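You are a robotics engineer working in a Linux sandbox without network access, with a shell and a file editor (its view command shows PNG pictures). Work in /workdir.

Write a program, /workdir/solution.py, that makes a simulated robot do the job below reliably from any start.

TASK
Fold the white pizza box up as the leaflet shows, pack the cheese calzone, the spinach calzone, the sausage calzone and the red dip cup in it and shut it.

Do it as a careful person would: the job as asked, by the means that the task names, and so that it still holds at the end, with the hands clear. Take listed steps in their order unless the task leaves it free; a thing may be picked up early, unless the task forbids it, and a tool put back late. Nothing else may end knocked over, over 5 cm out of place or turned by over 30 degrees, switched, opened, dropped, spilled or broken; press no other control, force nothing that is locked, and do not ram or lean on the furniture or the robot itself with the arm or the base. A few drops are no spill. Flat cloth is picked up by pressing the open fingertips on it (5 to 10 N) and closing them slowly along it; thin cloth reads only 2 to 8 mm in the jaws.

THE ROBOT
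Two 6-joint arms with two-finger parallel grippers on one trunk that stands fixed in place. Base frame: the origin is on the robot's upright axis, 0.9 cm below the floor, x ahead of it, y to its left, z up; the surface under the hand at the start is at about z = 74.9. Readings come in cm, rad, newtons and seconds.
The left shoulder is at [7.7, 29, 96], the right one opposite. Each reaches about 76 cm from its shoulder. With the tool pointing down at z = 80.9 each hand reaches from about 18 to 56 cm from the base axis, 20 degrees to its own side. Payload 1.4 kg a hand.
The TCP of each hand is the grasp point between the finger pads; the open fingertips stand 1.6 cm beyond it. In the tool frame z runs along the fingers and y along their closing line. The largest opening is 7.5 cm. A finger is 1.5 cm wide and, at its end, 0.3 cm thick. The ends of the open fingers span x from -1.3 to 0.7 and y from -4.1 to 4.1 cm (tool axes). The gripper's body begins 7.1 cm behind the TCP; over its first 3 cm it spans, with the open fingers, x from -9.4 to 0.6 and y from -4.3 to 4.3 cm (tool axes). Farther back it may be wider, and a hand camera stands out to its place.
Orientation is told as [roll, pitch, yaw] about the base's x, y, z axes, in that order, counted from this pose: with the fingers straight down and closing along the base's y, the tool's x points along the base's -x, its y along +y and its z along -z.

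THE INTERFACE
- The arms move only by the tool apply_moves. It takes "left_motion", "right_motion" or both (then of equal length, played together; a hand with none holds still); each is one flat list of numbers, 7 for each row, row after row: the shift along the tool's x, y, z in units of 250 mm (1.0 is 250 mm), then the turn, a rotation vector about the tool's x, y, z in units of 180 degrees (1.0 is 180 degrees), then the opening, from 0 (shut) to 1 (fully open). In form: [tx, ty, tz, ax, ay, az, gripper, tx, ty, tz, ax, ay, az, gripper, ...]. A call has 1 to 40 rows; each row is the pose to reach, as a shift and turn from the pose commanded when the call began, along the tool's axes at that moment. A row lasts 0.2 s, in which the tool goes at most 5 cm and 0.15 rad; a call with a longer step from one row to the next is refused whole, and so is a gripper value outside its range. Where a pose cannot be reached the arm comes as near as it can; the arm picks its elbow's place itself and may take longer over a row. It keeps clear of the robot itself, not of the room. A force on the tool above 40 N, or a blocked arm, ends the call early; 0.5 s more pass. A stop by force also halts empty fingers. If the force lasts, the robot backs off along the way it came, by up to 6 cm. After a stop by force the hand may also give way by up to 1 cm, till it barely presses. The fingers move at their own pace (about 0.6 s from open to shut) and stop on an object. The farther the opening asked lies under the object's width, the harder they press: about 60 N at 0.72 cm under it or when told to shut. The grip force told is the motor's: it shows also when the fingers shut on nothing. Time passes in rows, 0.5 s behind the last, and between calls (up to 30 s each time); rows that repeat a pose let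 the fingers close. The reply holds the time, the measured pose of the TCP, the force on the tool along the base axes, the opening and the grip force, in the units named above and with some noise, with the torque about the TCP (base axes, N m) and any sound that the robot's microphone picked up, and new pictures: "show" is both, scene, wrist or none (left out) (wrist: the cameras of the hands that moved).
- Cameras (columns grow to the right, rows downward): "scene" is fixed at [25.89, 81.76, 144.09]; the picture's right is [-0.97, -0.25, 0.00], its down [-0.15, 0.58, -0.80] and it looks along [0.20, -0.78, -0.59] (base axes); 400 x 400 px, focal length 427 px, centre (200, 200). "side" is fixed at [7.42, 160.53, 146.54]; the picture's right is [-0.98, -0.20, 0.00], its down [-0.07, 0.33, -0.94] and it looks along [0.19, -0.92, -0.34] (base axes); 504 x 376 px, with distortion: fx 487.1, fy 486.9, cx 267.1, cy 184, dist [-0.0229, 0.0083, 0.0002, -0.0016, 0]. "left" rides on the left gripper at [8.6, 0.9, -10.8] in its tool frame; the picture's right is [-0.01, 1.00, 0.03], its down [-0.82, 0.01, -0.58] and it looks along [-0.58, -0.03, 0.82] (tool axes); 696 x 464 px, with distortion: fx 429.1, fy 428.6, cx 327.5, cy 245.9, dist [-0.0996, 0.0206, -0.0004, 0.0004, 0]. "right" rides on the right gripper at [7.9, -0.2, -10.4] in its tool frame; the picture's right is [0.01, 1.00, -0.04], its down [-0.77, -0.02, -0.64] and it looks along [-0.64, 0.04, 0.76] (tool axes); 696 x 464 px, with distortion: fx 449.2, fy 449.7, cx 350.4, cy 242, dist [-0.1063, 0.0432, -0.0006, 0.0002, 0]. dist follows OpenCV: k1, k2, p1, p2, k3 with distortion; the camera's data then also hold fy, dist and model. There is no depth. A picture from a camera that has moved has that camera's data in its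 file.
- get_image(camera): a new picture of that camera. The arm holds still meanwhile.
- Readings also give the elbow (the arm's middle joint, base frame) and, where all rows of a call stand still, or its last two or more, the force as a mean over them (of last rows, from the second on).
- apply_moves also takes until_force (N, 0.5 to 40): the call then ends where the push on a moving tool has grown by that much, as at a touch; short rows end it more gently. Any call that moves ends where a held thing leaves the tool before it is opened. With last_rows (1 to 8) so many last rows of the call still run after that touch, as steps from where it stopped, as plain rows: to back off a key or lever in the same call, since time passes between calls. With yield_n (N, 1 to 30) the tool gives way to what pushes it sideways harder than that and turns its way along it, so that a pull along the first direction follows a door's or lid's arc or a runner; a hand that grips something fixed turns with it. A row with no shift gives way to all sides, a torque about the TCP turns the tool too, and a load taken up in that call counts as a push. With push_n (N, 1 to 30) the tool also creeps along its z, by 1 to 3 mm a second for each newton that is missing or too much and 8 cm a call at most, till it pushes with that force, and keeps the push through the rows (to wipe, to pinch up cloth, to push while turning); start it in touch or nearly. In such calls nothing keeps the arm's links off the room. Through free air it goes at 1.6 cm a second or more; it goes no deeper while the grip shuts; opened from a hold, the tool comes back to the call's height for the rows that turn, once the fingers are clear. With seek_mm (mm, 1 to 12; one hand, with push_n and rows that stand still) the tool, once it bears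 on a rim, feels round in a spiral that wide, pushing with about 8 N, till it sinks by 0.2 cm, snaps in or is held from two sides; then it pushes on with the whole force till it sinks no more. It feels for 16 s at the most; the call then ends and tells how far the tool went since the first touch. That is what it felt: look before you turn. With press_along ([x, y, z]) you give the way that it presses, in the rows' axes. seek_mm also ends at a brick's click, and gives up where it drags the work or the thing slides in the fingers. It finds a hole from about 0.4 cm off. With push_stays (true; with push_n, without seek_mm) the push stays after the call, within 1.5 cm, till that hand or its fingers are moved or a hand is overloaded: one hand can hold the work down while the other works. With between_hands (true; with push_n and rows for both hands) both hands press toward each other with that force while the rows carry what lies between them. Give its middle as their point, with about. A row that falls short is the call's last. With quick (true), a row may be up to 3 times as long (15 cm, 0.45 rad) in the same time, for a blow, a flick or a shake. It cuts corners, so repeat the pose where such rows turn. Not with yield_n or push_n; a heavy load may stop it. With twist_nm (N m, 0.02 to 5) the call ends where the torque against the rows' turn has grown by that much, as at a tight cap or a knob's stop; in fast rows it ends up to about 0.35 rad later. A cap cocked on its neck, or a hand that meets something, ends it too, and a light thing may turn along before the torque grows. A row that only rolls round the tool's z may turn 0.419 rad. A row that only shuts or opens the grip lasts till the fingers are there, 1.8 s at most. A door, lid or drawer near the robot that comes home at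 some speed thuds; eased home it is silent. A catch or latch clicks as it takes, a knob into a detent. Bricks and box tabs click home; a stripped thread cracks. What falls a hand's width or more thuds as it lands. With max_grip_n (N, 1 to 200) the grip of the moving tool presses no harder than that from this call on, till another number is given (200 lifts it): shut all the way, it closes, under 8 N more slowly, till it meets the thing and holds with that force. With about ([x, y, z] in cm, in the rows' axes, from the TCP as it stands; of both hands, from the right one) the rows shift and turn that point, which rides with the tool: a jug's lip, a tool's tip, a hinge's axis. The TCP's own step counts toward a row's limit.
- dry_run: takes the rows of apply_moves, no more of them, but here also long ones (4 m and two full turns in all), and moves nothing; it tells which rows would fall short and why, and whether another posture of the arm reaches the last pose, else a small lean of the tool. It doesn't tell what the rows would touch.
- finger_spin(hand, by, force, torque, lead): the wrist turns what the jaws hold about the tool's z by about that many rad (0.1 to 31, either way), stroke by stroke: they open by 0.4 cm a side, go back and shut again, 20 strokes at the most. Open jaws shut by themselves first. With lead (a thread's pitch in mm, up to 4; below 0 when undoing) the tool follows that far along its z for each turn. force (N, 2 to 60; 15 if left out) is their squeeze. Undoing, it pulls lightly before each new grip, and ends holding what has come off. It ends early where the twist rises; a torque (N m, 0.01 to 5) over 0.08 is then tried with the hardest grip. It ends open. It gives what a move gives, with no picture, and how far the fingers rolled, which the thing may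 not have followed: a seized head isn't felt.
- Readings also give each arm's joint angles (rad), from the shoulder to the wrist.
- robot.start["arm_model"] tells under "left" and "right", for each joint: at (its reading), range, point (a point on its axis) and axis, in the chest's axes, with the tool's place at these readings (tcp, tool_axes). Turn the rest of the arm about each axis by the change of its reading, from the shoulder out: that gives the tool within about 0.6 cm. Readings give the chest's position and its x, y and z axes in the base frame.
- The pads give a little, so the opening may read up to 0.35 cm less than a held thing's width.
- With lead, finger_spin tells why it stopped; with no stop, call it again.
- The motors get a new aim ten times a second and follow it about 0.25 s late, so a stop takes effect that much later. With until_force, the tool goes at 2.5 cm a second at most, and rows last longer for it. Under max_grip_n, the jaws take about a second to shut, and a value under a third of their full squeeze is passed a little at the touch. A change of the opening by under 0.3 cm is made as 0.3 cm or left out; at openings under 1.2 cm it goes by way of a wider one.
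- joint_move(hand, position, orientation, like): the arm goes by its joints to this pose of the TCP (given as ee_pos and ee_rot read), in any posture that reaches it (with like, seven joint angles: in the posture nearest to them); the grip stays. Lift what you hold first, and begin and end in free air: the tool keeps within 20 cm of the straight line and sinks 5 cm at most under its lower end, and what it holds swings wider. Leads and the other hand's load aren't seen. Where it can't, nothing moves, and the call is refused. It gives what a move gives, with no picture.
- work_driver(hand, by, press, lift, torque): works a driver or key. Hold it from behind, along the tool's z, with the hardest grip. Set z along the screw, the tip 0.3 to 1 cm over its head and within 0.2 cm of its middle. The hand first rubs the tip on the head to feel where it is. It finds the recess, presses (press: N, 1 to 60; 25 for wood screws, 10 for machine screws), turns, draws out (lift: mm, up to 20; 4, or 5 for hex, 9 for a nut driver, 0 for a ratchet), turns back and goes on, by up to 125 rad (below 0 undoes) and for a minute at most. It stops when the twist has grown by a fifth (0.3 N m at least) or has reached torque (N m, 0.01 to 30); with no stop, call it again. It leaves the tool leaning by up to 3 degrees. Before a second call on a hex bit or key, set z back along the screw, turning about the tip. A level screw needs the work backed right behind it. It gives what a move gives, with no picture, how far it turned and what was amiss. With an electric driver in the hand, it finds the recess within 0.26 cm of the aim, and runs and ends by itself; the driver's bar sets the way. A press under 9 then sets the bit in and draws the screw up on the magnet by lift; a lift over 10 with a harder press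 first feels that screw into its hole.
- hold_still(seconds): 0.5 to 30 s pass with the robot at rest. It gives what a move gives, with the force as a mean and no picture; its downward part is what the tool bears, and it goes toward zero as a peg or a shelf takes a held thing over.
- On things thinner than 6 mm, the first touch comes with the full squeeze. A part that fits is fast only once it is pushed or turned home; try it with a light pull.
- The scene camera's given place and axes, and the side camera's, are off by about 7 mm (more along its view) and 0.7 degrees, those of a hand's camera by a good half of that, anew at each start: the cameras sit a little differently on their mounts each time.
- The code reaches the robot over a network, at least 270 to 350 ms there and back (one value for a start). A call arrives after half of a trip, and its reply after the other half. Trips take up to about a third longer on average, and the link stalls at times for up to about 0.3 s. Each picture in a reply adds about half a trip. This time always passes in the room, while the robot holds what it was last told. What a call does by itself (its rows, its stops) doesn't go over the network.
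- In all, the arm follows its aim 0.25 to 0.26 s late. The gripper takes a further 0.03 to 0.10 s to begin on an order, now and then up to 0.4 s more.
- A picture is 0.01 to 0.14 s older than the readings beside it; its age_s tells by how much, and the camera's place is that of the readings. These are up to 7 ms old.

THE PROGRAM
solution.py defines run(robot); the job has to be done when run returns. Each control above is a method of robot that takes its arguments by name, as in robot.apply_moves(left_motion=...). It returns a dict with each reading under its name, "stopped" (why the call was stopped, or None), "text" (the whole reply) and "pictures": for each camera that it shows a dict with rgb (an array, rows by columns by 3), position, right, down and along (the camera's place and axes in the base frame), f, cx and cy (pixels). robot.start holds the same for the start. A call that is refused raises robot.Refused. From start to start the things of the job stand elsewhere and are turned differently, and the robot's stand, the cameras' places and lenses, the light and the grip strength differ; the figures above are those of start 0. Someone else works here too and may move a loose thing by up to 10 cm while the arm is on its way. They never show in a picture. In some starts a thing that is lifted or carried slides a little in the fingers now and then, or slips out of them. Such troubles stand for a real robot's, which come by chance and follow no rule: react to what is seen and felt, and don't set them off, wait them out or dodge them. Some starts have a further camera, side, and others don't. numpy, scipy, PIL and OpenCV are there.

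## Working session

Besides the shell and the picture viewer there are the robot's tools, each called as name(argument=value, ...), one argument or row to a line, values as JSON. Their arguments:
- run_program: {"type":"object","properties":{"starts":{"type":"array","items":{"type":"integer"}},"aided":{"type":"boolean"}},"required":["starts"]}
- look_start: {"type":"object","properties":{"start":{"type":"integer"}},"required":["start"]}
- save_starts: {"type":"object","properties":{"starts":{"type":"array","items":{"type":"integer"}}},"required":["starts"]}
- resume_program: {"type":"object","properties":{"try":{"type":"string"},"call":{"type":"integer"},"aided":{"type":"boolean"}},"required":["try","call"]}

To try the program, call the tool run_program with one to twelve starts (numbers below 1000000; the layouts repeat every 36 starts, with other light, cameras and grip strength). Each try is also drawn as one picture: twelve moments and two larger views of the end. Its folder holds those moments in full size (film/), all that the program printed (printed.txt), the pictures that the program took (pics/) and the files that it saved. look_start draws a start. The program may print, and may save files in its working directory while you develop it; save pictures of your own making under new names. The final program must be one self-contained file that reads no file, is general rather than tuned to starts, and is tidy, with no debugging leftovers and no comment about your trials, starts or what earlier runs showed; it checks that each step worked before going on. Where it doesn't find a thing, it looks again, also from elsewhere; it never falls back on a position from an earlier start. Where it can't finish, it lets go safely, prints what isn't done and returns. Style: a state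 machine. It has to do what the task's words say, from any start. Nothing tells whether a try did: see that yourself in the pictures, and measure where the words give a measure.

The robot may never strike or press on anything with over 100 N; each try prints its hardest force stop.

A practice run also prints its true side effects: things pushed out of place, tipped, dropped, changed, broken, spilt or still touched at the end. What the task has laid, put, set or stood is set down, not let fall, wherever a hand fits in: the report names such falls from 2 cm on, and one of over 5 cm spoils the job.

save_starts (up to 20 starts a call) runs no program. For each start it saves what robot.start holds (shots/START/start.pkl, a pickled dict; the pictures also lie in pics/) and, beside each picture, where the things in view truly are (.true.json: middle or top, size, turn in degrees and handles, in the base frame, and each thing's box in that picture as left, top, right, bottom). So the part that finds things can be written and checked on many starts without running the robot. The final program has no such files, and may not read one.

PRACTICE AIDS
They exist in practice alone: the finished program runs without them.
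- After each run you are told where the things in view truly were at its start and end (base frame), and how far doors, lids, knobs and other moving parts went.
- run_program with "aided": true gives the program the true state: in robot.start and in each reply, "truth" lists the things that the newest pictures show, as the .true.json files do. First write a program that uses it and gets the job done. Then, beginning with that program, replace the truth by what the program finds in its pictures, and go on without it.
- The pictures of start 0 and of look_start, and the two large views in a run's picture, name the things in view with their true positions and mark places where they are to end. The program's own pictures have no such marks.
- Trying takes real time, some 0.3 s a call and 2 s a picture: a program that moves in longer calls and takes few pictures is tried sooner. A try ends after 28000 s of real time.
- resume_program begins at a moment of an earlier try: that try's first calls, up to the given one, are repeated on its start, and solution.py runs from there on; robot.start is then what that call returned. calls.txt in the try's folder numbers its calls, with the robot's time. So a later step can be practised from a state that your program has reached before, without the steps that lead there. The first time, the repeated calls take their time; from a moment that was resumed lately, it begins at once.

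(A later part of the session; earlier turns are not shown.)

```bash
cd /workdir && cat dev/things.py && cat dev/dev.py && cat mk blob dev/x8.py tools/tq.py tools/fl.py
```

```text
def _arc(a, b, y, z, end):
    t = np.linspace(0, end, 17)
    return np.c_[a * np.cos(t), y + b * np.sin(t), z + 0 * t]


# For each kind: points that span its coloured part, and the mix of log colours that is 1 on it and 0 on the table.
LOOKS = {"calzone": (np.r_[_arc(5.4, 5.3, -2.6, 0.3, np.pi), _arc(3.6, 2.6, -1.8, 1.8, np.pi)], (1.5, 3.5, -5.0)),
         "cup": (_arc(2.35, 2.35, 0, 2.6, 2 * np.pi), (2.2, -2.2, 0.0))}
BODY = {"calzone": np.array([(x, y, 1.05, 1.05) for y, end, n in ((-1.6, 4.2, 5), (0.1, 3.2, 4), (1.5, 1.0, 2))
                             for x in np.linspace(-end, end, n)]),
        "cup": np.r_[np.c_[_arc(1.45, 1.45, 0, 1.3, 2 * np.pi)[1::2], [1.35] * 8],
                     np.c_[_arc(2.3, 2.3, 0, 2.2, 2 * np.pi)[1:], [0.55] * 16]]}
WANTED = {"calzone": 3, "cup": 1}


class Map:
    """A picture laid out on a level, in squares of 0.3 cm, as far as it shows that level."""

    STEP, LOW = 0.3, np.array([6.0, -66.0])
    GRID = np.stack(np.meshgrid(np.arange(6, 96, STEP), np.arange(-66, 78, STEP)), -1)

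    def __init__(self, shot, z, blocks):
        shot = copy.copy(shot)
        shot.hidden = shot.hidden.copy()
        for block in blocks:
            shot.hide_block(*block)
        self.eye = shot.T[:3, 3] - (0, 0, z)
        uv = shot.project(np.dstack([self.GRID, np.full(self.GRID.shape[:2], z)]))
        steep = np.linalg.norm(self.GRID - self.eye[:2], axis=-1) < 2.0 * self.eye[2]
        self.shown = (shot.inside(uv) & (sample(shot.hidden, uv) < 0.01) & steep).astype(np.float32)
        self.colour = np.log(sample(cv2.GaussianBlur(shot.rgb, (0, 0), 0.8), uv) + np.float32(15))

    def at(self, image, P):
        return sample(image, ((P - self.LOW) / self.STEP).reshape(-1, *P.shape[-2:])).reshape(P.shape[:-1])

    def silhouette(self, points):
        """Points round the outline that a solid shows on the level, and their outward normals."""
        flat = self.eye[:2] + (points - self.eye)[:, :2] * (self.eye[2] / (self.eye[2] - points[:, 2:]))
        hull = cv2.convexHull(flat.astype(np.float32))[:, 0] @ (1, 1j)
        hull = np.r_[hull, hull[0]]
        run = np.r_[0, np.cumsum(np.abs(np.diff(hull)))]
        rim = np.interp(np.linspace(0, run[-1], 40, endpoint=False), run, hull)
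        normal = np.exp(1j * np.angle((np.roll(rim, 1) - np.roll(rim, -1)) * 1j))
        return np.c_[rim.real, rim.imag], np.c_[normal.real, normal.imag]

    def tint(self, kind):
        v = self.colour @ np.float32(LOOKS[kind][1])
        plain = np.median(v[self.shown > 0]) if self.shown.any() else 0
        v = np.where(self.shown > 0, v - plain, 0)
        around = cv2.medianBlur(np.clip(v[::3, ::3] * 60 + 128, 0, 255).astype(np.uint8), 29) / np.float32(60) - 128 / 60
        v = v - cv2.resize(around, v.shape[::-1])
        full = np.maximum(0.7 * cv2.dilate(cv2.blur(v, (3, 3)), np.ones((7, 7))), 0.8)
        return np.clip(1.3 * v / full - 0.3, 0, 1) * self.shown

    def fit(self, kind, tint, place):
        """The piece of food of this kind that best explains the tinted patch near a place."""
        yaw = 0.0
        for reach, step, turn in ((3.6, 0.6, 15), (0.75, 0.25, 4), (0.3, 0.1, 1.5)):
            moves = np.array(list(itertools.product(np.arange(-reach, reach + 0.01, step), repeat=2)))[:, None]
            trials = []
            for a in yaw + turn * DEG * np.array([0] if kind == "cup" else range(24) if reach > 1 else range(-3, 4)):
                rim, normal = self.silhouette(apply(frame(rz(a), (*place, 0)), LOOKS[kind][0]))
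                shown = self.at(self.shown, rim + moves + 0.4 * normal) * self.at(self.shown, rim + moves - 0.4 * normal)
                step_up = sum(w * self.at(tint, rim + moves + d * normal)
                              for d, w in ((-0.7, 0.4), (-0.15, 0.6), (0.45, -0.5), (0.8, -0.5)))
                score = (step_up * shown).sum(1) / (0.8 * shown.sum(1) + 8)
                k = score.argmax()
                trials.append((score[k], shown[k].mean(), a, place + moves[k, 0]))
            score, shown, yaw, place = max(trials, key=lambda t: t[0])
        far = np.linalg.norm(np.r_[place, 0] - self.eye)
        return Food(kind, place, yaw, 0.008 * far ** 2 / self.eye[2] + 1.5 * (1 - shown), score * (shown > 0.55))

    def food(self):
        found = []
        for kind in LOOKS:
            tint = self.tint(kind)
            full = cv2.GaussianBlur(tint, (0, 0), 1.4 / self.STEP)
            for _ in range(8):
                k = np.unravel_index(full.argmax(), full.shape)
                if full[k] < 0.45:
                    break
                found.append(self.fit(kind, tint, self.GRID[k]))
                cv2.circle(full, (int(k[1]), int(k[0])), int(4.5 / self.STEP), 0, -1)
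        found = sorted((f for f in found if f.score > 0.6), key=lambda f: -f.score)
        return [f for k, f in enumerate(found) if all(f.off(g) > 3.5 for g in found[:k])]

    def lacks(self, food):
        """Whether the picture shows that this piece of food is no longer there."""
        rim, normal = self.silhouette(apply(food.pose(0), LOOKS[food.kind][0]))
        return self.at(self.shown, rim).mean() > 0.9 and self.at(self.tint(food.kind), rim - 1.2 * normal).mean() < 0.35

    def misses(self, food):
        """Whether most of the place of this piece of food is in view, and it does not lie just there."""
        rim = self.silhouette(apply(food.pose(0), LOOKS[food.kind][0]))[0]
        seen = self.fit(food.kind, self.tint(food.kind), food.place)
        return self.at(self.shown, rim).mean() > 0.65 and (seen.score < 0.4 or seen.off(food) > 1.4)


class Food:
    def __init__(self, kind, place, yaw, doubt, score):
        self.kind, self.place, self.yaw, self.doubt, self.score = kind, place, yaw, doubt, score
        # What it costs a plan that this piece has to be taken out of the way.
        self.toll = 0.12
        # How often a close look missed it though it had not moved.
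        self.alarms = 0

    def off(self, other):
        return np.linalg.norm(self.place - other.place)

    def pose(self, z):
        return frame(rz(self.yaw), (*self.place, z))

    def within(self, T):
        return apply(inv(T), np.r_[self.place, 0])[:2]

    def spheres(self, z):
        return moved(self.pose(z), BODY[self.kind])

    def put(self, T):
        self.place, self.yaw, self.doubt = T[:2, 3], yaw_of(T), 1.0


def find_edges(maps, middle):
    """Frames (x inward) on the table's near edge, on its left edge and on the middle of the leaflet's foot."""
    rise, edge, count = 0, 0, 1
    for m in maps:
        shown = cv2.erode(m.shown, np.ones((7, 7)))
        smooth = cv2.GaussianBlur(m.colour, (0, 0), 1.2)
        g = cv2.Sobel(smooth, cv2.CV_32F, 1, 0) + 1j * cv2.Sobel(smooth, cv2.CV_32F, 0, 1)
        light = g.mean(-1)
        doubled = light ** 2 + 8 * ((g - light[..., None]) ** 2).sum(-1)
        rise = rise + shown * light / (np.abs(light) + 0.5)
        edge = edge + shown * doubled / (np.abs(doubled) + 0.06)
        count = count + shown
    turns, depth, along = np.arange(-36, 36.1, 0.75) * DEG, np.arange(-42, 62, 0.3), np.arange(-66, 66, 0.6)

    def scan(field, order, a):
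        """The field's part across lines of this direction, by depth beyond the middle and place along them."""
        P = (middle @ (1, 1j) + np.exp(1j * a) * (depth[:, None] + 1j * along))
        image = np.pad((field / count * np.exp(-1j * order * a)).real[1:-1, 1:-1], 1).astype(np.float32)
        return maps[0].at(image, np.stack([P.real, P.imag], -1))

    def best(scores, angles):
        a, d, s = np.unravel_index(np.argmax(scores), np.shape(scores))
        return frame(rz(angles[a]), (*middle, 0)) @ shift(depth[d], along[s] * (np.shape(scores)[2] > 1), 0)

    nears = np.array([scan(edge, 2, a).sum(1) * (depth < -11) for a in turns])
    lefts = np.array([scan(edge, 2, a + np.pi / 2).sum(1) * (depth > 18) for a in turns])
    k = (nears.max(1) + lefts.max(1)).argmax()
    # A near edge that does not show clearly lies under the robot's trunk.
    square, hidden = turns[k], 22 * (np.abs(depth + middle[0] - 14) < 0.3)
    near = best(np.maximum(nears[k], hidden)[None, :, None], [square])
    # The first clear line is the table's; those beyond it belong to the floor and the furniture next to it.
    left = best(np.minimum(lefts[k], 0.65 * lefts[k].max())[None, :, None], [square + np.pi / 2])
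    turns, behind = square + turns[np.abs(turns) < 0.28], np.outer((depth > 12) & (depth < 42), np.abs(along) < 27)
    foot = best([cv2.blur(scan(rise, 1, a), (70, 1)) * behind for a in turns], turns)
    return near, left @ frame(rz(np.pi)), foot
# ---- development only ----
import pickle as _pk, time as _time, sys as _sys, base64 as _b64, zlib as _zl
TRUE = {'right side': 'side+', 'left side': 'side-', 'front wall': 'front', 'wall top': 'rim', 'inner wall': 'inner', 'back wall': 'back', 'lid': 'lid', 'lid flap': 'flap',
        'right lid wing': 'wing+', 'left lid wing': 'wing-', 'right front ear': 'front ear+', 'left front ear': 'front ear-', 'right back ear': 'back ear+', 'left back ear': 'back ear-'}
MOCK = False; ECHO = False; STOP = globals().get('STOP'); BLOB = globals().get('BLOB'); MAXFAULT = globals().get('MAXFAULT', 6)
def short(n): return n.replace('front ear', 'fe').replace('back ear', 'be').replace('side', 's').replace('wing', 'w')
def fmt(k): return ','.join(f'{v:g}' for v in k)


class Logged:
    def __init__(s, robot):
        s._r = robot; s.start = robot.start; s.Refused = robot.Refused; s.log = []; s.n = 0; s.lines = []; s.tru = dict.fromkeys(PANELS, 0.0); s.food = {}; s.b = None; s.peak = {}
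        s._add('start', {}, robot.start)
    def _add(s, name, kw, o):
        d = {k: v for k, v in o.items() if k not in ('pictures',)}; d['pictures'] = {}
        for c, p in (o.get('pictures') or {}).items():
            if not MOCK: p = dict(p); p['png'] = cv2.imencode('.png', p.pop('rgb')[:, :, ::-1])[1]; d['pictures'][c] = p
        f = _sys._getframe(2); names = []
        while f and f.f_code.co_name != 'visit': names.append(f.f_code.co_name); f = f.f_back
        s.log.append(dict(n=s.n, call=name, kw=kw, out=d, tag='<'.join(n for n in names if n not in ('call', 'send', 'advance', 'perform', 'g', 'wrapped'))[:60]))
        T = {t['name']: t for t in o.get('truth', [])}
        for k, v in TRUE.items():
            if 'white pizza box ' + k in T: s.tru[v] = T['white pizza box ' + k]['now']; s.peak[v] = max(s.peak.get(v, 0), s.tru[v])
        s.food.update({n: t for n, t in T.items() if 'calzone' in n or 'dip cup' in n}); s.b = T.get('white pizza box', s.b)
        if o.get('heard'): s.say('  heard', o['heard'])
    def say(s, *a):
        s.lines.append(f'[{s.n}] ' + ' '.join(map(str, a)))
        if ECHO: print(s.lines[-1], flush=True)
    def __getattr__(s, name):
        f = getattr(s._r, name)
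        def g(**kw):
            o = f(**kw); s.n += 1; s._add(name, kw, o); return o
        return g


def patch(cls, name):
    def deco(g):
        f = getattr(cls, name)
        def wrapped(*a, **k): return g(f, *a, **k)
        setattr(cls, name, wrapped)
    return deco


def who(c): return f'{c.arm.name[0]}({fmt(c.key)})' if c else ''


@patch(Step, 'perform')
def g(f, s, plan):
    R.peak = {}; R.notes = []; n0 = R.n
    try: f(s, plan)
    finally:
        c = s.cell; names = family('front') + ['side+', 'side-', 'front ear+', 'front ear-'] if isinstance(s, Roll) else family('back') + ['back ear+', 'back ear-'] if s.name == 'lid' else family(s.name)[:2] + [PANELS[s.name][0]] * ('ear' in s.name or s.name == 'inner')
        R.say(f'{n0}', type(s).__name__, short(s.name), who(plan.work), who(plan.help), f'v{plan.score:.2f}', *R.notes, f'^{R.peak.get(s.name, 0):.0f}', *[f'{short(n)}={R.tru[n]:.0f}({c.ang[n]:.0f})' for n in names],
              f'| {c.B[0, 3]:.1f} {c.B[1, 3]:.1f} {yaw_of(c.B) / DEG % 360:.0f}', *([f"e{R.b['centre'][0] - c.B[0, 3]:.1f},{R.b['centre'][1] - c.B[1, 3]:.1f},{wrap(R.b['yaw'] * DEG - yaw_of(c.B)) / DEG:.0f}"] if R.b and not MOCK else []))


@patch(Fold, 'swing')
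def g(f, s, *a, **k):
    n = R.n; r = f(s, *a, **k); R.notes.append(f'sw{r:.0f}/{R.n - n}'); return r


@patch(Sweep, 'meet_edge')
def g(f, s, *a):
    C = s.C; r = f(s, *a); R.notes.append(f'm{(inv(C) @ s.C)[0, 3]:.1f}'); return r


@patch(ShutLid, 'follow')
def g(f, s, arm, key, start, end, *a):
    if end in (150, 163) and not MOCK: R.get_image(camera='scene')
    return f(s, arm, key, start, end, *a)


@patch(Carry, 'pick')
def g(f, s, arm, grasp):
    r = f(s, arm, grasp); R.notes.append(f'w{arm.width} d{(r - grasp)[:3, 3].round(1)}'); return r


@patch(Carry, 'perform')
def g(f, s):
    R.notes = []; n0 = R.n; p = s.food.place
    try: f(s)
    finally:
        T = s.targets[s.choice.key[-1]][1]; t = min(R.food.values(), key=lambda t: np.linalg.norm(s.food.place - t['centre'][:2]), default=None)
        R.say(n0, 'Carry', s.food.kind, p.round(), who(s.choice), f'v{s.score:.2f} to {T[:2, 3].round(1)}{yaw_of(T) / DEG:.0f}', *R.notes, 'seen', apply(inv(s.cell.B), np.r_[s.food.place, 0])[:2].round(1), f'{s.food.doubt:.1f}',
              *(['true', apply(inv(level(*R.b['centre'][:2], R.b['yaw'], R.b['centre'][2])), t['centre']).round(1), t['tilt']] if t and not MOCK else []))


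@patch(Map, 'misses')
def g(f, s, food):
    r = f(s, food); rim = s.silhouette(apply(food.pose(0), LOOKS[food.kind][0]))[0]; n = s.fit(food.kind, s.tint(food.kind), food.place)
    R.say('  hover', food.kind, 'MISS' * bool(r), f'shown {s.at(s.shown, rim).mean():.2f}', n and f'off {n.off(food):.2f} score {n.score:.2f}'); return r


@patch(Rake, 'perform')
def g(f, s):
    n0 = R.n; p = s.food.place; nm = min(R.food, key=lambda n: np.linalg.norm(p - R.food[n]['centre'][:2]), default=None); t0 = R.food.get(nm)
    try: f(s)
    finally:
        t = R.food.get(nm)
        R.say(n0, 'Rake', nm and nm[:3], p.round(), who(s.choice), f'v{s.choice.score:.2f}', *(['true', np.round(t0['centre'][:2]), t0['yaw'], np.round(t['centre'][:2]), t['yaw']] if t and not MOCK else []))


@patch(Belief, 'study')
def g(f, s, shot):
    r = f(s, shot)
    if r[1] < 0 and s is J.cell.box: R.say('  disagrees', shot.camera, round(r[0]))
    return r


CASES = []; CHEAT = globals().get('CHEAT')
@patch(Cell, 'inspect')
def g(f, c, shots, names):
    if not MOCK:
        S = [{**{k: v for k, v in s.__dict__.items() if k not in ('rgb', 'grey', 'light', 'warmth')}, 'png': cv2.imencode('.png', s.rgb[:, :, ::-1])[1], 'hidden': cv2.imencode('.png', s.hidden.astype(np.uint8))[1]} for s in shots]
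        CASES.append(dict(n=R.n, step=type(J.step).__name__, names=list(names), shots=S, tru=dict(R.tru), b=R.b, box=copy.deepcopy({k: v for k, v in c.box.__dict__.items() if k != 'errors'}),
                          weights={n: e.weights.copy() for n, e in c.box.errors.items()}, food=[dict(x.__dict__) for x in c.food], edges=c.edges, tfood=copy.deepcopy(R.food), leaflet=c.leaflet))
    try: f(c, shots, names)
    finally:
        bad = [n for n, a in c.ang.items() if abs(a - R.tru[n]) > (18 if n in ('rim', 'inner') else 8)] if R.b and not MOCK else []
        if bad: R.say('  MISREAD', *[f'{short(n)}={R.tru[n]:.0f}({c.ang[n]:.0f})' for n in bad])
        if bad and CHEAT: c.box.assume(LATCHED if R.tru['rim'] > 65 and R.tru['front'] > 80 else {n: R.tru[n] for n in family('front')} if c.box.latched else {}); c.box.assume({n: R.tru[n] for n in bad if not (c.box.latched and n in LATCHED)})


def dumps(j):
    c = j.cell; d = {k: v for k, v in c.__dict__.items() if k not in ('robot', 'arms', 'box', 'fresh', 'food', 'tried')}
    K = {k: v for k, v in c.box.__dict__.items() if k != 'errors'}; K['P'] = np.linalg.cholesky(K['P'] + 1e-9 * np.eye(len(K['P']))).astype(np.float32)
    return _zl.compress(_pk.dumps(({n: {k: v for k, v in a.__dict__.items() if k not in ('cell', 'chain', 'err')} for n, a in c.arms.items()}, {n: e.weights for n, e in c.box.errors.items()}, K, d,
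                                   [f.__dict__ for f in c.food], {k: v for k, v in c.tried.items() if isinstance(k, tuple)}, j.state.name, j.stage.name, R.n)))


def loads(j, blob):
    c = j.cell; A, E, K, d, F, tried, state, stage, R.n = _pk.loads(_zl.decompress(blob)); c.__dict__.update(d); L = K['P'].astype(float); K['P'] = L @ L.T; c.box.__dict__.update(K)
    for n in A: c.arms[n].__dict__.update(A[n])
    for n in E: c.box.errors[n].weights = E[n]
    c.food = [Food.__new__(Food) for _ in F]
    for f, v in zip(c.food, F): f.toll = 0.12; f.alarms = 0; f.__dict__.update(v)
    c.tried.update(tried); j.state, j.stage, j.first = State[state], State[stage], []


@patch(Job, 'visit')
def g(f, j, state):
    if not MOCK: R.log[-1]['state'] = dumps(j)
    if state.name == STOP or j.visits[State.RECOVER] >= MAXFAULT: return State.DONE
    t = _time.process_time(); nxt = f(j, state); c = j.cell
    if nxt is State.RECOVER: R.say('FAULT', state.name, j.trouble[:110])
    elif state in (State.SURVEY, State.RECOVER, State.FIND_FOOD, State.CHECK, State.READY):
        R.say(state.name, f'{c.B[:3, 3].round(1)} {yaw_of(c.B) / DEG % 360:.0f}', R.b and (R.b['centre'], R.b['yaw']), f'inland {c.edges and c.inland(c.B[:3, 3]).round(1)}', *[f'{x.kind[:2]}{x.place.round()}' for x in c.food],
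              *([a.offset[:3, 3].round(1) for a in c.arms.values()] if state is State.SURVEY else [f'{short(n)}={R.tru[n]:.0f}({a:.0f})' for n, a in c.ang.items() if abs(a - R.tru[n]) > 8 or state is State.CHECK and n in ('lid', 'back')] * (not MOCK)))
    if _time.process_time() - t > 25: R.say('  slow', round(_time.process_time() - t))
    return nxt


def run(robot):
    import traceback
    global R, J
    R = Logged(robot); t = _time.process_time(); J = None
    try:
        J = Job(R)
        if BLOB and robot.start['clock'] > 0: loads(J, _b64.b64decode(BLOB[min(BLOB, key=lambda t: abs(t - robot.start['clock']))]))
        globals().get('main', Job.run)(J)
    except Exception:
        R.say('ERROR', *[l + '\n' for l in traceback.format_exc().split('\n') if l.strip(' ~^')][-9:])
    R.say('END', J and J.stage.name, 'faults', J and J.visits[State.RECOVER], 'cpu', round(_time.process_time() - t))
    if not MOCK: _pk.dump(R.log, open('log.pkl', 'wb')); _pk.dump((robot.start['arm_model'], CASES), open('cases.pkl', 'wb')); open('notes.txt', 'w').write('\n'.join(R.lines) + '\n'); print(R.lines[-1])
#!/bin/bash
# ./mk [extra dev modules]   or   ./mk final
cd /workdir; M="head kin cam box solid see things arm cell plan folds lid pack job"
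if [ "$1" != final ]; then M="$M $@ dev"; fi
python3 - $M <<'P'
import sys
open('solution.py','w').write('\n\n\n'.join(open(f'dev/{m}.py').read().strip('\n') for m in sys.argv[1:])+'\n')
P
python3 -m py_compile solution.py
#!/usr/bin/env python3
"""./blob RUN N [RUN N ...]: states saved at or before call N"""
import sys,glob,base64,pickle
B={}
for r,n in zip(sys.argv[1::2],sys.argv[2::2]):
    d=glob.glob(f'/workdir/runs/{r}*')[0]; e=[e for e in pickle.load(open(d+'/log.pkl','rb')) if 'state' in e and e['n']<=int(n)][-1]
    B[float(e['out']['clock'])]=base64.b64encode(e['state']).decode(); print(d,e['n'],e['out']['clock'])
open('/workdir/dev/blob.py','w').write(f"BLOB = {B!r}\n")
MAXFAULT = 9
Job.VISITS.update({State.SHUT: 8, State.PACK: 20, State.FIND_FOOD: 7})
"""per first ShutLid tuck: helper tip (y,z), box slide, flap edge (y,z), flap angle"""
import pickle,glob,sys,re,zlib,numpy as np
for m in 'head kin cam box solid see'.split(): exec(open(f'/workdir/dev/{m}.py').read())
ch={h:Chain(h,pickle.load(open('/workdir/shots/18/start.pkl','rb'))['arm_model'][h]) for h in SIDE}; er={h:Errors(ch[h]) for h in SIDE}
for d in sorted(g for p in sys.argv[2:] for g in glob.glob(f'/workdir/runs/{p}*')):
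    try: L=pickle.load(open(d+'/log.pkl','rb'))
    except Exception: continue
    out=[]; b0=None
    for e in L:
        tg=e['tag'].split('<'); o=e['out']
        if 'state' in e:
            if out: break
            st=e['state']
        T={t['name'].replace('white pizza box','').strip():t for t in o.get('truth',[])}
        if 'tuck' not in tg or e['call']!='apply_moves' or '' not in T or 'lid flap' not in T or 'lid' not in T or 'settle' in tg: continue
        b=level(*T['']['centre'][:2],T['']['yaw'],T['']['centre'][2]); b0=b if b0 is None else b0
        A,E,K=pickle.loads(zlib.decompress(st))[:3]; h=[k[:-7] for k in e['kw'] if 'motion' in k][0]; er[h].weights=E[h]
        tip=apply(inv(b)@er[h].true(pose_of(o[h+'_ee_pos'],o[h+'_ee_rot']))@A[h]['offset'],TIP)
        c,l=(apply(inv(b),T[n]['centre']) for n in ('lid flap','lid')); 
        back=min(np.arange(60,91,.5),key=lambda a:np.hypot(10.66+5.3*np.cos(a*DEG)+10.15*np.cos((a+T['lid']['now'])*DEG)-l[1],5.3*np.sin(a*DEG)+10.15*np.sin((a+T['lid']['now'])*DEG)-l[2]))
        a=(back+T['lid']['now']+T['lid flap']['now'])*DEG
        out.append((f"F{o[h+'_contact_force'][2]:.0f}" if 'follow' in tg else f"t({tip[1]:.1f},{tip[2]:.1f})")+f"[{c[1]+2.2*np.cos(a):.1f},{c[2]+2.2*np.sin(a):.1f}]{T['lid flap']['now']:.0f}"+(f"s{(inv(b0)@b)[1,3]:.1f}" if abs((inv(b0)@b)[1,3])>0.25 else '')); b0=b
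    if out: print(d.split('/')[-1].replace('_start','_'),len(out),' '.join(out[1:int(sys.argv[1])]))
"""flap's free edge (y,z) in the true box frame along calls a..b"""
import pickle,glob,sys,numpy as np
for m in 'head kin cam box'.split(): exec(open(f'/workdir/dev/{m}.py').read())
L=pickle.load(open(sorted(glob.glob(f'/workdir/runs/{sys.argv[1]}*'))[0]+'/log.pkl','rb'))
for e in L:
    if int(sys.argv[2])<=e['n']<=int(sys.argv[3]):
        T={t['name'].replace('white pizza box','').strip():t for t in e['out'].get('truth',[])}
        if '' not in T: continue
        B=inv(level(*T['']['centre'][:2],T['']['yaw'],T['']['centre'][2]))
        print(e['n'],e['tag'].split('<')[1][:5],'t',T['']['tilt'],*[f"{n[:5]} {T[n]['now']:.1f}{apply(B,T[n]['centre'])[1:].round(1)}" for n in ('back wall','lid','lid flap','front wall','wall top','inner wall') if n in T],*[f"{T[n]['now']:.0f}" for n in ('right lid wing','left lid wing') if n in T])
```

```bash
cd /workdir && export OMP_NUM_THREADS=1 && python3 tools/tq.py 9 093 092 | cut -c1-260; grep -n "def leaning" -A14 dev/*.py | head -40; grep -n "def corner" -A8 dev/*.py; grep -n "^class Step" -A75 dev/plan.py
```

```text
092_361 9 F0[-10.8,8.5]78 t(-8.7,7.5)[-8.4,7.5]111 F6[-8.4,7.5]111 t(-8.7,7.3)[-8.4,7.4]111 F4[-7.8,4.8]116 t(-9.4,6.2)[-8.7,3.6]104s0.3 F3[-9.4,2.1]94 t(-15.4,7.4)[-9.6,1.0]88
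092_376 5 F1[-11.6,7.0]69 t(-8.7,7.7)[-8.7,6.4]104 F2[-9.6,3.1]91s0.6 t(-15.5,7.0)[-9.7,3.1]91
092_381 9 F0[-11.5,8.2]69 t(-8.6,7.6)[-8.9,7.6]105 F8[-9.0,7.5]104 t(-8.8,7.4)[-9.0,7.4]104 F10[-9.0,7.4]104 t(-8.6,7.3)[-8.9,7.2]105 F4[-9.7,2.8]90s0.7 t(-15.2,7.1)[-9.6,1.9]89
092_387 9 F-0[-11.1,8.3]74 t(-8.7,7.4)[-8.8,7.9]106 F6[-8.7,7.6]106 t(-8.7,7.1)[-8.7,7.5]107 F6[-8.1,4.4]112 t(-9.2,6.2)[-8.3,3.6]109s0.3 F2[-9.6,1.1]88 t(-14.8,7.0)[-9.6,0.9]88
092_389 5 F-0[-11.3,5.9]75 t(-9.0,8.0)[-8.2,6.0]110 F2[-9.7,2.4]90s0.9 t(-16.7,7.2)[-9.7,2.4]90
092_391 5 F0[-11.2,5.7]76 t(-8.7,8.0)[-8.6,6.0]106s0.3 F2[-9.6,2.5]90s0.4 t(-15.5,7.0)[-9.6,2.5]90
092_392 5 F2[-11.1,7.8]76 t(-8.9,7.3)[-8.4,5.5]108 F3[-8.9,3.4]101 t(-15.4,6.7)[-9.6,1.9]89
092_394 5 F1[-11.1,8.5]74 t(-9.2,8.0)[-9.1,6.2]98s0.6 F2[-9.7,2.9]91s0.4 t(-15.5,7.0)[-9.7,2.9]91
092_395 7 F1[-11.4,6.6]72 t(-8.5,6.8)[-8.4,7.2]112 F3[-8.2,4.7]111 t(-9.3,5.5)[-8.7,3.9]104 F5[-8.9,2.7]100 t(-14.8,6.5)[-9.6,1.4]88
093_398 9 F1[-11.6,7.0]68 t(-8.2,7.7)[-8.2,8.0]112 F8[-8.4,7.6]112 t(-8.3,7.2)[-8.3,7.5]113 F12[-8.3,7.0]113 t(-8.9,6.6)[-8.1,4.3]112 F2[-9.6,2.5]90s0.8 t(-15.6,6.7)[-9.6,2.5]90
093_399 7 F1[-11.1,6.4]76 t(-7.9,7.9)[-8.3,6.0]109 F4[-8.2,4.5]111s0.3 t(-8.9,6.9)[-9.6,2.8]90s0.3 F2[-9.7,0.3]86 t(-15.2,7.2)[-9.7,0.3]86
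093_400 5 F0[-11.4,5.3]72 t(-8.5,7.6)[-8.5,5.8]107 F2[-9.7,2.2]90s0.3 t(-14.6,7.0)[-9.6,1.9]89
093_401 5 F0[-11.1,8.0]76 t(-9.2,7.6)[-9.3,5.5]97s0.8 F2[-9.6,1.7]89s0.4 t(-15.9,6.7)[-9.6,1.3]88
093_403 7 F1[-11.6,6.9]68 t(-8.3,8.4)[-8.1,6.6]112 F5[-8.7,4.7]105s0.4 t(-8.9,7.5)[-9.6,2.5]90s0.5 F3[-9.6,0.2]86 t(-15.6,7.6)[-9.6,0.2]86
093_405 47 F0[-11.7,6.7]68 t(-9.6,7.6)[-9.9,5.7]88s1.3 F8[-9.9,5.7]88 t(-9.6,7.4)[-9.9,5.7]88 F9[-9.9,5.7]90 t(-9.6,7.4)[-9.9,5.7]90 F17[-9.9,5.7]90 t(-9.6,7.4)[-9.9,5.7]90
093_406 13 F0[-11.6,9.4]65 t(-8.8,7.2)[-8.8,7.6]107 F7[-8.7,7.7]107 t(-8.6,7.1)[-8.6,7.6]108 F14[-8.8,6.6]106 t(-9.2,5.9)[-8.9,6.2]106 F7[-8.9,6.1]106 t(-9.3,5.9)[-8.9,6.1]106
093_407 7 F1[-10.9,7.9]78 t(-8.8,8.2)[-8.1,7.2]112 F4[-8.4,5.5]109 t(-9.5,7.0)[-8.6,4.6]105s0.3 F3[-9.0,3.4]100 t(-15.7,6.8)[-9.6,2.7]90
093_408 43 F0[-11.6,7.9]69 t(-9.1,8.5)[-9.7,6.2]90s1.2 F5[-9.9,5.5]89 t(-9.2,7.7)[-9.9,5.5]89 F6[-9.9,5.5]89 t(-9.2,7.6)[-9.9,5.5]89 F11[-9.9,5.5]89 t(-9.1,7.6)[-9.9,5.5]89
093_415 15 F1[-11.5,9.0]68 t(-9.0,7.2)[-9.1,7.7]102 F8[-9.1,7.8]102 t(-8.9,7.3)[-9.1,7.8]102 F12[-9.1,7.7]102 t(-8.9,6.9)[-9.0,7.4]103 F13[-9.1,7.0]103 t(-9.1,6.5)[-9.1,6.8]103
093_424 29 F0[-11.6,8.8]66 t(-9.7,7.4)[-9.4,7.5]98 F9[-9.4,7.3]98 t(-9.7,7.1)[-9.3,7.2]98 F12[-9.4,7.0]97 t(-9.7,6.7)[-9.3,6.8]97 F12[-9.6,6.4]92 t(-10.1,6.0)[-9.7,6.1]90
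093_429 18 F0[-11.1,8.2]74 t(-9.8,8.2)[-9.9,5.8]88s1.4 F7[-9.9,5.4]89 t(-9.9,7.4)[-9.9,5.4]89 F7[-9.8,5.4]94 t(-10.1,7.4)[-9.8,5.4]94 F18[-9.8,5.4]94 t(-10.1,7.4)[-9.8,5.4]94
dev/plan.py:38:def leaning(fore, flip, roll, place, finger=0.0):
dev/plan.py-39-    """Pose, in a crease's frame, with the fingertip that stands so far outward at a place; and that fingertip."""
dev/plan.py-40-    U = upright(fore, flip)
dev/plan.py-41-    R, y = bent(roll)[:3, :3] @ U, np.sign(U[0, 1]) * finger
dev/plan.py-42-    return placed(R, np.asarray(place, float), y), corner(R, y)
dev/plan.py-43-
dev/plan.py-44-
dev/plan.py-45-class Ways:
dev/plan.py-46-    """The ways in which a hand can do something: for each key a cost and the poses passed, at these openings."""
dev/plan.py-47-
dev/plan.py-48-    def __init__(self, keys, cost, poses, widths, touching=(), margin=1.0):
dev/plan.py-49-        self.keys = list(keys)
dev/plan.py-50-        self.cost = np.array([cost(*key) for key in self.keys], float)
dev/plan.py-51-        self.poses = np.array([poses(*key) for key in self.keys])
dev/plan.py-52-        self.widths, self.touching, self.margin = np.array(widths, float), touching, margin
dev/plan.py:29:def corner(R, y=0.0):
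dev/plan.py-30-    """The lower corner of a fingertip, in the tool frame."""
dev/plan.py-31-    return np.array([0.6 if R[2, 0] < 0 else -0.6, y, 1.55])
dev/plan.py-32-
dev/plan.py-33-
dev/plan.py-34-def placed(R, place, y=0.0):
dev/plan.py-35-    return frame(R, place - R @ corner(R, y))
dev/plan.py-36-
dev/plan.py-37-
133:class Step:
134-    """A piece of work on the box, by one hand (ways) and perhaps with the help of the other (helps)."""
135-
136-    ways = helps = swept = None
137-    STATION = (40.5, 15, 177)
138-
139-    def __init__(self, cell, name):
140-        self.cell, self.name, self.C, self.changes = cell, name, crease(name, cell.ang), [name]
141-        self.tried = cell.tried[type(self).__name__, name]
142-
143-    @property
144-    def H(self):
145-        """The frame of the crease, in the base frame."""
146-        return self.cell.B @ self.C
147-
148-    def mismatch(self, key, places):
149-        """The cost of the helping hand being at these places while the other works in this way."""
150-        return 0.0
151-
152-    def plan(self, B, least=-1.0):
153-        """The best plan with the box at B, if its score is over the least."""
154-        best = NO_PLAN
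155-        for arm in self.cell.arms.values():
156-            works = [w for w in self.ways.rank(self.cell, arm, B, self.tried)[:60] if w.score > max(least, best.score)]
157-            if works and not self.helps:
158-                best = Plan(works[0].score, works[0], None)
159-            helps = [h for h in self.helps.rank(self.cell, arm.other, B) if not h.blockers] if works and self.helps else []
160-            if not helps:
161-                continue
162-            scores = np.array([h.score for h in helps])
163-            places, spheres = np.array([h.poses[0, :3, 3] for h in helps]), np.array([h.spheres[0] for h in helps])
164-            if self.swept:
165-                scores -= 9 * (self.swept.gap(moved(inv(B), spheres)) < 1.5)
166-            for work in works:
167-                both = np.minimum(scores, work.score) - self.mismatch(work.key, places)
168-                fit = np.nonzero(both > max(least, best.score + 0.02))[0]
169-                if len(fit):
170-                    gap = gap_between(spheres[fit], work.spheres.reshape(-1, 4))
171-                    both = np.where(gap > 4, np.minimum(both[fit], (gap - 4) / 4), -9)
172-                    k = (both + 0.001 * np.minimum(gap, 20)).argmax()
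173-                    best = max(best, Plan(both[k], work, helps[fit[k]]), key=lambda plan: plan.score)
174-        return best
175-
176-    def perform(self, plan):
177-        cell, arm = self.cell, plan.work.arm
178-        self.tried.append((arm.name, plan.work.key))
179-        cell.park(arm if plan.help else arm.other)
180-        if plan.help:
181-            self.hold(plan.help)
182-        self.work(arm, plan.work.key, plan)
183-        if plan.help:
184-            arm.other.rise(7)
185-        cell.box.loosen(0.6, 1.5)
186-        self.review(arm)
187-
188-    def review(self, arm):
189-        """Finds out from two pictures how far the work has got."""
190-        cell = self.cell
191-        T, low, high = box_blocks(cell.B, cell.ang)[self.name]
192-        point = apply(T, (low + high) / 2)
193-        point += 3 * unit(cell.B[:3, 3] - point)
194-        shots = [shot for slant in (0, 1) for shot in view(cell, arm, point, 36, slant=slant * self.H[:3, 0])
195-                 or view(cell, arm.other, point, 36, slant=slant * self.H[:3, 0])]
196-        cell.inspect(shots, self.changes)
197-        cell.watch(shots)
198-
199-    def hold(self, choice):
200-        """The helping hand presses the blank down."""
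201-        self.approach(choice.arm, choice.poses[1], 0)
202-        press(choice.arm, self.cell.B @ choice.poses[0], 20)
203-        self.cell.box.loosen(0.3, 0.5)
204-
205-    def approach(self, arm, pose, width):
206-        """Goes to a pose over the box and checks there that it has not moved."""
207-        arm.go(self.cell.B @ pose, width, show="wrist")
208-        self.cell.confirm_box()
```

```bash
cd /workdir && sed -n 1,132p dev/plan.py; sed -n 209,332p dev/plan.py
```

```text
Choice = collections.namedtuple("Choice", "score arm key poses spheres blockers")
Plan = collections.namedtuple("Plan", "score work help")
NO_PLAN = Plan(-9.0, None, None)
# Where the weight of the blank acts, in the box frame.
WEIGHT = np.array([0.0, 8.5, 0.0])


def stances(tilts, step):
    """Orientations of the hand, by (tilt, direction of the tilt, turn about the fingers)."""
    return {(t, a, s): rot(rz(a * DEG) @ Y * t * DEG) @ rz(s * DEG) @ DOWN
            for t in tilts for a in range(0, 360, step if t else 360) for s in range(0, 360, step)}


STANCES = stances((0, 15, 30, 42), 45)


def middle(name):
    """Where the middle of a panel's free edge lies along its crease."""
    outline = PANELS[name][3]
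    y = apply(inv(crease(name)), np.c_[outline, np.zeros(len(outline))])[:, 1]
    return (y.min() + y.max()) / 2 + (1.5 * np.sign(y.sum()) if "wing" in name else 0)


def upright(fore, flip):
    """Tool orientation in a crease's frame: closing across the crease, leaning along it."""
    return aim((0, 0, 0), (0, np.tan(fore * DEG), -1), (0, flip, 0))[:3, :3]


def corner(R, y=0.0):
    """The lower corner of a fingertip, in the tool frame."""
    return np.array([0.6 if R[2, 0] < 0 else -0.6, y, 1.55])


def placed(R, place, y=0.0):
    return frame(R, place - R @ corner(R, y))


def leaning(fore, flip, roll, place, finger=0.0):
    """Pose, in a crease's frame, with the fingertip that stands so far outward at a place; and that fingertip."""
    U = upright(fore, flip)
    R, y = bent(roll)[:3, :3] @ U, np.sign(U[0, 1]) * finger
    return placed(R, np.asarray(place, float), y), corner(R, y)


class Ways:
    """The ways in which a hand can do something: for each key a cost and the poses passed, at these openings."""

    def __init__(self, keys, cost, poses, widths, touching=(), margin=1.0):
        self.keys = list(keys)
        self.cost = np.array([cost(*key) for key in self.keys], float)
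        self.poses = np.array([poses(*key) for key in self.keys])
        self.widths, self.touching, self.margin = np.array(widths, float), touching, margin
        self.marks = []

    def resting(self, point, cost):
        """Adds a cost that depends on how far inside the table's edges a point of each way lies."""
        self.marks.append((np.array([point(*key) for key in self.keys]), cost))
        return self

    def rank(self, cell, arm, B, tried=()):
        """The choices that this arm has with the box at B, the best first. What was tried before counts less."""
        # A box that has yet to be moved there may stop a little short.
        cost = self.cost + sum(more(cell.inland(apply(B, points)) - 1.2 * (B is not cell.B)) for points, more in self.marks)
        for name, key in tried:
            cost = cost + 0.25 * (name == arm.name) * np.mean(np.array(self.keys) == np.array(key), 1) ** 2
        P = B @ self.poses
        Q = arm.chain.ik(P)[0]
        room = arm.chain.ik(arm.err.roughly_read(P, Q))[1].min(1)
        smooth = np.abs(np.diff(Q, axis=1)).max((1, 2), initial=0) < 2
        ease = np.minimum(room / 0.35, 1)
        fit = np.nonzero(smooth & (room > 0.06) & (ease - cost > -0.4))[0]
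        if not len(fit):
            return []
        S = arm_spheres(arm.chain, Q[fit], self.widths)
        own, bulk, sparse, S = own_gap(arm.chain, S), S[:, :, BULK], S[:, :, SPARSE], S.reshape(len(fit), -1, 4)
        blocks = Blocks(cell.fixed() + [b for n, b in box_blocks(B, cell.ang).items()
                                        if n not in self.touching and b[0][2, 2] < 0.999])
        free = np.min([own, (blocks.gap(bulk) - self.margin) / 2, (lowest(bulk) - cell.table - 0.6) / 1.2], (0, 2))
        low = S[..., 2] - S[..., 3] < cell.table + 4
        hit = np.zeros((len(fit), len(cell.food)), bool)
        for k, food in enumerate(cell.food):
            hit[np.nonzero(low)[0][gap_between(S[low][:, None], food.spheres(cell.table)) < self.margin], k] = True
        score = np.minimum(ease[fit], free) - cost[fit] - 2 * hit @ [food.toll for food in cell.food]
        return [Choice(score[k], arm, self.keys[fit[k]], self.poses[fit[k]], sparse[k],
                       list(itertools.compress(cell.food, hit[k]))) for k in np.argsort(-score) if free[k] > 0]

    def best(self, cell, *arms):
        choices = [choice for arm in arms for choice in self.rank(cell, arm, cell.B)[:1]]
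        return max(choices, key=lambda choice: choice.score, default=None)


@functools.cache
def holds(*ys):
    """The ways to hold the blank down with shut fingers."""
    return Ways([(x, y, *stance) for x in (-6, 0, 6) for y in ys for stance in STANCES],
                lambda x, y, tilt, *_: 0.004 * tilt,
                lambda x, y, *stance: [placed(STANCES[stance], np.array([x, y, z])) for z in (CARD / 2, 6)],
                0).resting(lambda x, y, *_: (x, y, 0), lambda inland: 9 * (inland < 2))


def view(cell, arm, point, distance, width=0.0, slant=np.zeros(3)):
    """A picture of a point from about this far above, slanting either way along a direction as far as the arm can."""
    mount = cell.mounts[arm.name]
    sight = unit(mount[:3, :3] @ (0, -0.22 if width else -0.28, 1))

    def cost(*stance):
        return 0.6 * min(np.linalg.norm(STANCES[stance] @ sight + unit(Z + s * slant)) for s in (1, -1))

    def poses(*stance):
        R = STANCES[stance]
        return [inv(cell.B) @ frame(R, point - R @ (mount[:3, 3] + distance * sight))]

    choice = Ways(STANCES, cost, poses, width, margin=2).best(cell, arm)
    if not choice:
        return []
    cell.park(arm.other)
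    arm.go(cell.B @ choice.poses[0], width, show="wrist")
    return cell.fresh


def overview(cell, point, distance, slant=np.zeros(3)):
    """Pictures of a point of the box by both hands in turn."""
    return [shot for arm in cell.arms.values()
            for shot in view(cell, arm, apply(cell.B, point), distance, slant=cell.B[:3, :3] @ slant)]


def press(arm, T, force):
    """Lowers the fingertips to the pose T and presses them down."""
    arm.line([above(T, 1), T, above(T, -0.4)], step=1.2)
    arm.bear(-force * Z)




def handles(cell):
    return [n for n in ("side+", "side-") if cell.ang[n] > 55]


class Move(Step):
    """Grips a raised panel and slides the box by it toward a place. A panel that is bent too far is set back by that."""

    # The angle at which each panel is gripped, and the largest at which it may stay.
    ANGLES = {"side": (87, 91.5), "wing": (93, 101), "flap": (72, 77)}

    def __init__(self, cell, name, target):
        super().__init__(cell, name)
        self.target = target
        self.way = way = inv(cell.B) @ target
        C = self.C @ bent(self.ANGLES[name.rstrip("+-")][0] - 90) @ shift(0, middle(name), 0)

        def poses(tilt, flip, u, share):
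            grip = C @ leaning(tilt * flip, flip, 0, (0, u, 2.5))[0]
            return [above(between(np.eye(4), way, t * share), z) @ grip for t, z in ((0, 6), (0, 0), (0.5, 0), (1, 0), (1, 6))]

        self.ways = Ways(itertools.product(range(-40, 21, 10), (1, -1), (0, -3, 3), (1, 0.5)),
                         lambda tilt, flip, u, share: 0.005 * abs(tilt) + 0.02 * abs(u) + 1.2 * (1 - share),
                         poses, 4.5, PANELS)

    def work(self, arm, key, plan):
        cell, (hover, grip) = self.cell, plan.work.poses[:2]
        self.approach(arm, hover, 5)
        arm.line(cell.B @ grip, step=1)
        arm.settle(0.4)
        arm.jaws(0, 6, max_grip_n=35)
        if arm.width < 0.08:
            raise Fault(f"the {self.name} is not between the fingers")
        start, end = cell.B, between(cell.B, cell.B @ self.way, key[3])
        if apart(start, end)[0] > 0.1 or apart(start, end)[1] > 0.01:
            arm.line([above(between(start, end, t), 0.7) @ grip for t in np.linspace(0, 1, 6)] + [end @ grip], 1, 0.04)
        cell.shift_box(end)
        arm.jaws(4, max_grip_n=200)
        arm.rise(7)
        self.tried.clear()


class Drag(Step):
    """Slides the blank toward a place, without turning it, by the fingertips pressed on it."""

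    def __init__(self, cell, target):
        super().__init__(cell, "back")
        self.target, self.changes = target, []
        way = apply(inv(cell.B) @ target, WEIGHT) - WEIGHT
        self.along = unit(way + 1e-6)
        self.way = way + 0.8 * self.along

        def cost(x, y, tilt, turn):
            arm = (x, y, 0) - WEIGHT
            return 0.06 * abs(cross(arm, self.along)[2]) - 0.01 * min(arm @ self.along, 0) + 0.004 * abs(tilt)

        def poses(x, y, tilt, turn):
            return [placed(rz(turn * DEG) @ rot(Y * tilt * DEG) @ DOWN, (x, y, z) + t * self.way)
                    for t, z in ((0, 6), (0, CARD / 2), (1, CARD / 2), (1, 6))]

        self.ways = Ways(itertools.product((0, -5, 5), (-2, 3, 8, 13, 19), range(-30, 31, 15), range(0, 360, 45)),
                         cost, poses, 7.5)
        for t in (0, 1):
            self.ways.resting(lambda x, y, *_: (x, y, 0) + t * self.way, lambda inland: 9 * (inland < 5))

    def work(self, arm, key, plan):
        cell = self.cell
        self.approach(arm, plan.work.poses[0], 7.5)
        press(arm, cell.B @ plan.work.poses[1], 14)
        start, R = arm.pose(), cell.B[:3, :3]
        arm.nudge(R @ self.way, 0.8, push=R @ self.along * 6 - 14 * Z, loose=True)
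        cell.shift_box(shift(*(arm.pose() - start)[:3, 3] * (1, 1, 0) - R @ self.along * 0.8) @ cell.B)
        arm.rise(8)


def outline_spheres(angles):
    """Small spheres along the edges of all panels, in the box frame."""
    rims = {n: np.r_[rim_points(PANELS[n][3], 2.5)[0], PANELS[n][3]] for n in PANELS}
    P = np.vstack([apply(T, np.c_[rims[n], np.zeros(len(rims[n]))]) for n, T in unfold(angles).items()])
    return np.c_[P, np.full(len(P), 0.1)]


def stations(cell, ideal, moves):
    """Poses at which the box could be worked on, as (cost, pose, food in the way), the cheapest first."""
    s = -np.sign(cell.B[0, 0])
    x, y, yaw = ideal[0], s * ideal[1], 90 + s * (ideal[2] - 90)

    def price(B):
        return 0.012 * np.hypot(B[0, 3] - x, B[1, 3] - y) + 0.006 * abs(wrap(yaw_of(B) - yaw * DEG)) / DEG

    yield price(cell.B), cell.B, []
    outline = outline_spheres(cell.ang)
    fixed, loose = Blocks(cell.fixed()), [f for f in cell.food if not cell.in_box(f)]
    turns = {k: yaw + 8 * k for k in range(-5, 6)} if handles(cell) else {0: yaw_of(cell.B) / DEG}
    grid = [level(x + 2.5 * i, y + 3 * j, turns[k], cell.B[2, 3])
            for i, j, k in itertools.product(range(-4, 7), range(-5, 6), turns)
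            if max(abs(i), abs(j), abs(k)) < 2 or (i + j + k) % 2 == 0]
    for B in sorted(grid, key=price):
        if cell.inland(apply(B, [WEIGHT, (0, 0, 0)])).min() < 6:
            continue
        swept = moved(np.array([between(cell.B, B, t) for t in np.linspace(0, 1, 9)]), outline)
        gaps = [fixed.gap(swept) - 1] + [gap_between(swept, f.spheres(cell.table)) for f in loose]
        close = [(gap[1:] < min(1.5, gap[0] - 0.2)).any() for gap in gaps]
        if not close[0]:
            repeats = max(sum(apart(B, move.target)[0] < 1 for move in moves) - 1, 0)
            yield price(B) + 0.2 + 0.15 * len(moves) + 0.4 * repeats, B, list(itertools.compress(loose, close[1:]))


def best_station(cell, step, plan, moves):
    """Where to do a step that has this plan where these moves have left the box; and what food is in the way."""
    best, budget = (-np.inf, None, None), 60
    for cost, B, blockers in stations(cell, step.STATION, moves):
        if 0.6 - cost < best[0] or budget == 0:
            break
        cost += sum(food.toll for food in blockers)
        if 0.6 - cost > best[0]:
            there = plan if B is cell.B else step.plan(B, max(best[0] + cost, -1))
            budget -= best[0] > -np.inf
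            if there.work and min(there.score, 0.6) - cost > best[0]:
                best = (min(there.score, 0.6) - cost, B, blockers + there.work.blockers)
    if best[1] is None:
        raise Fault(f"the {step.name} is out of reach")
    return best[1:]
```

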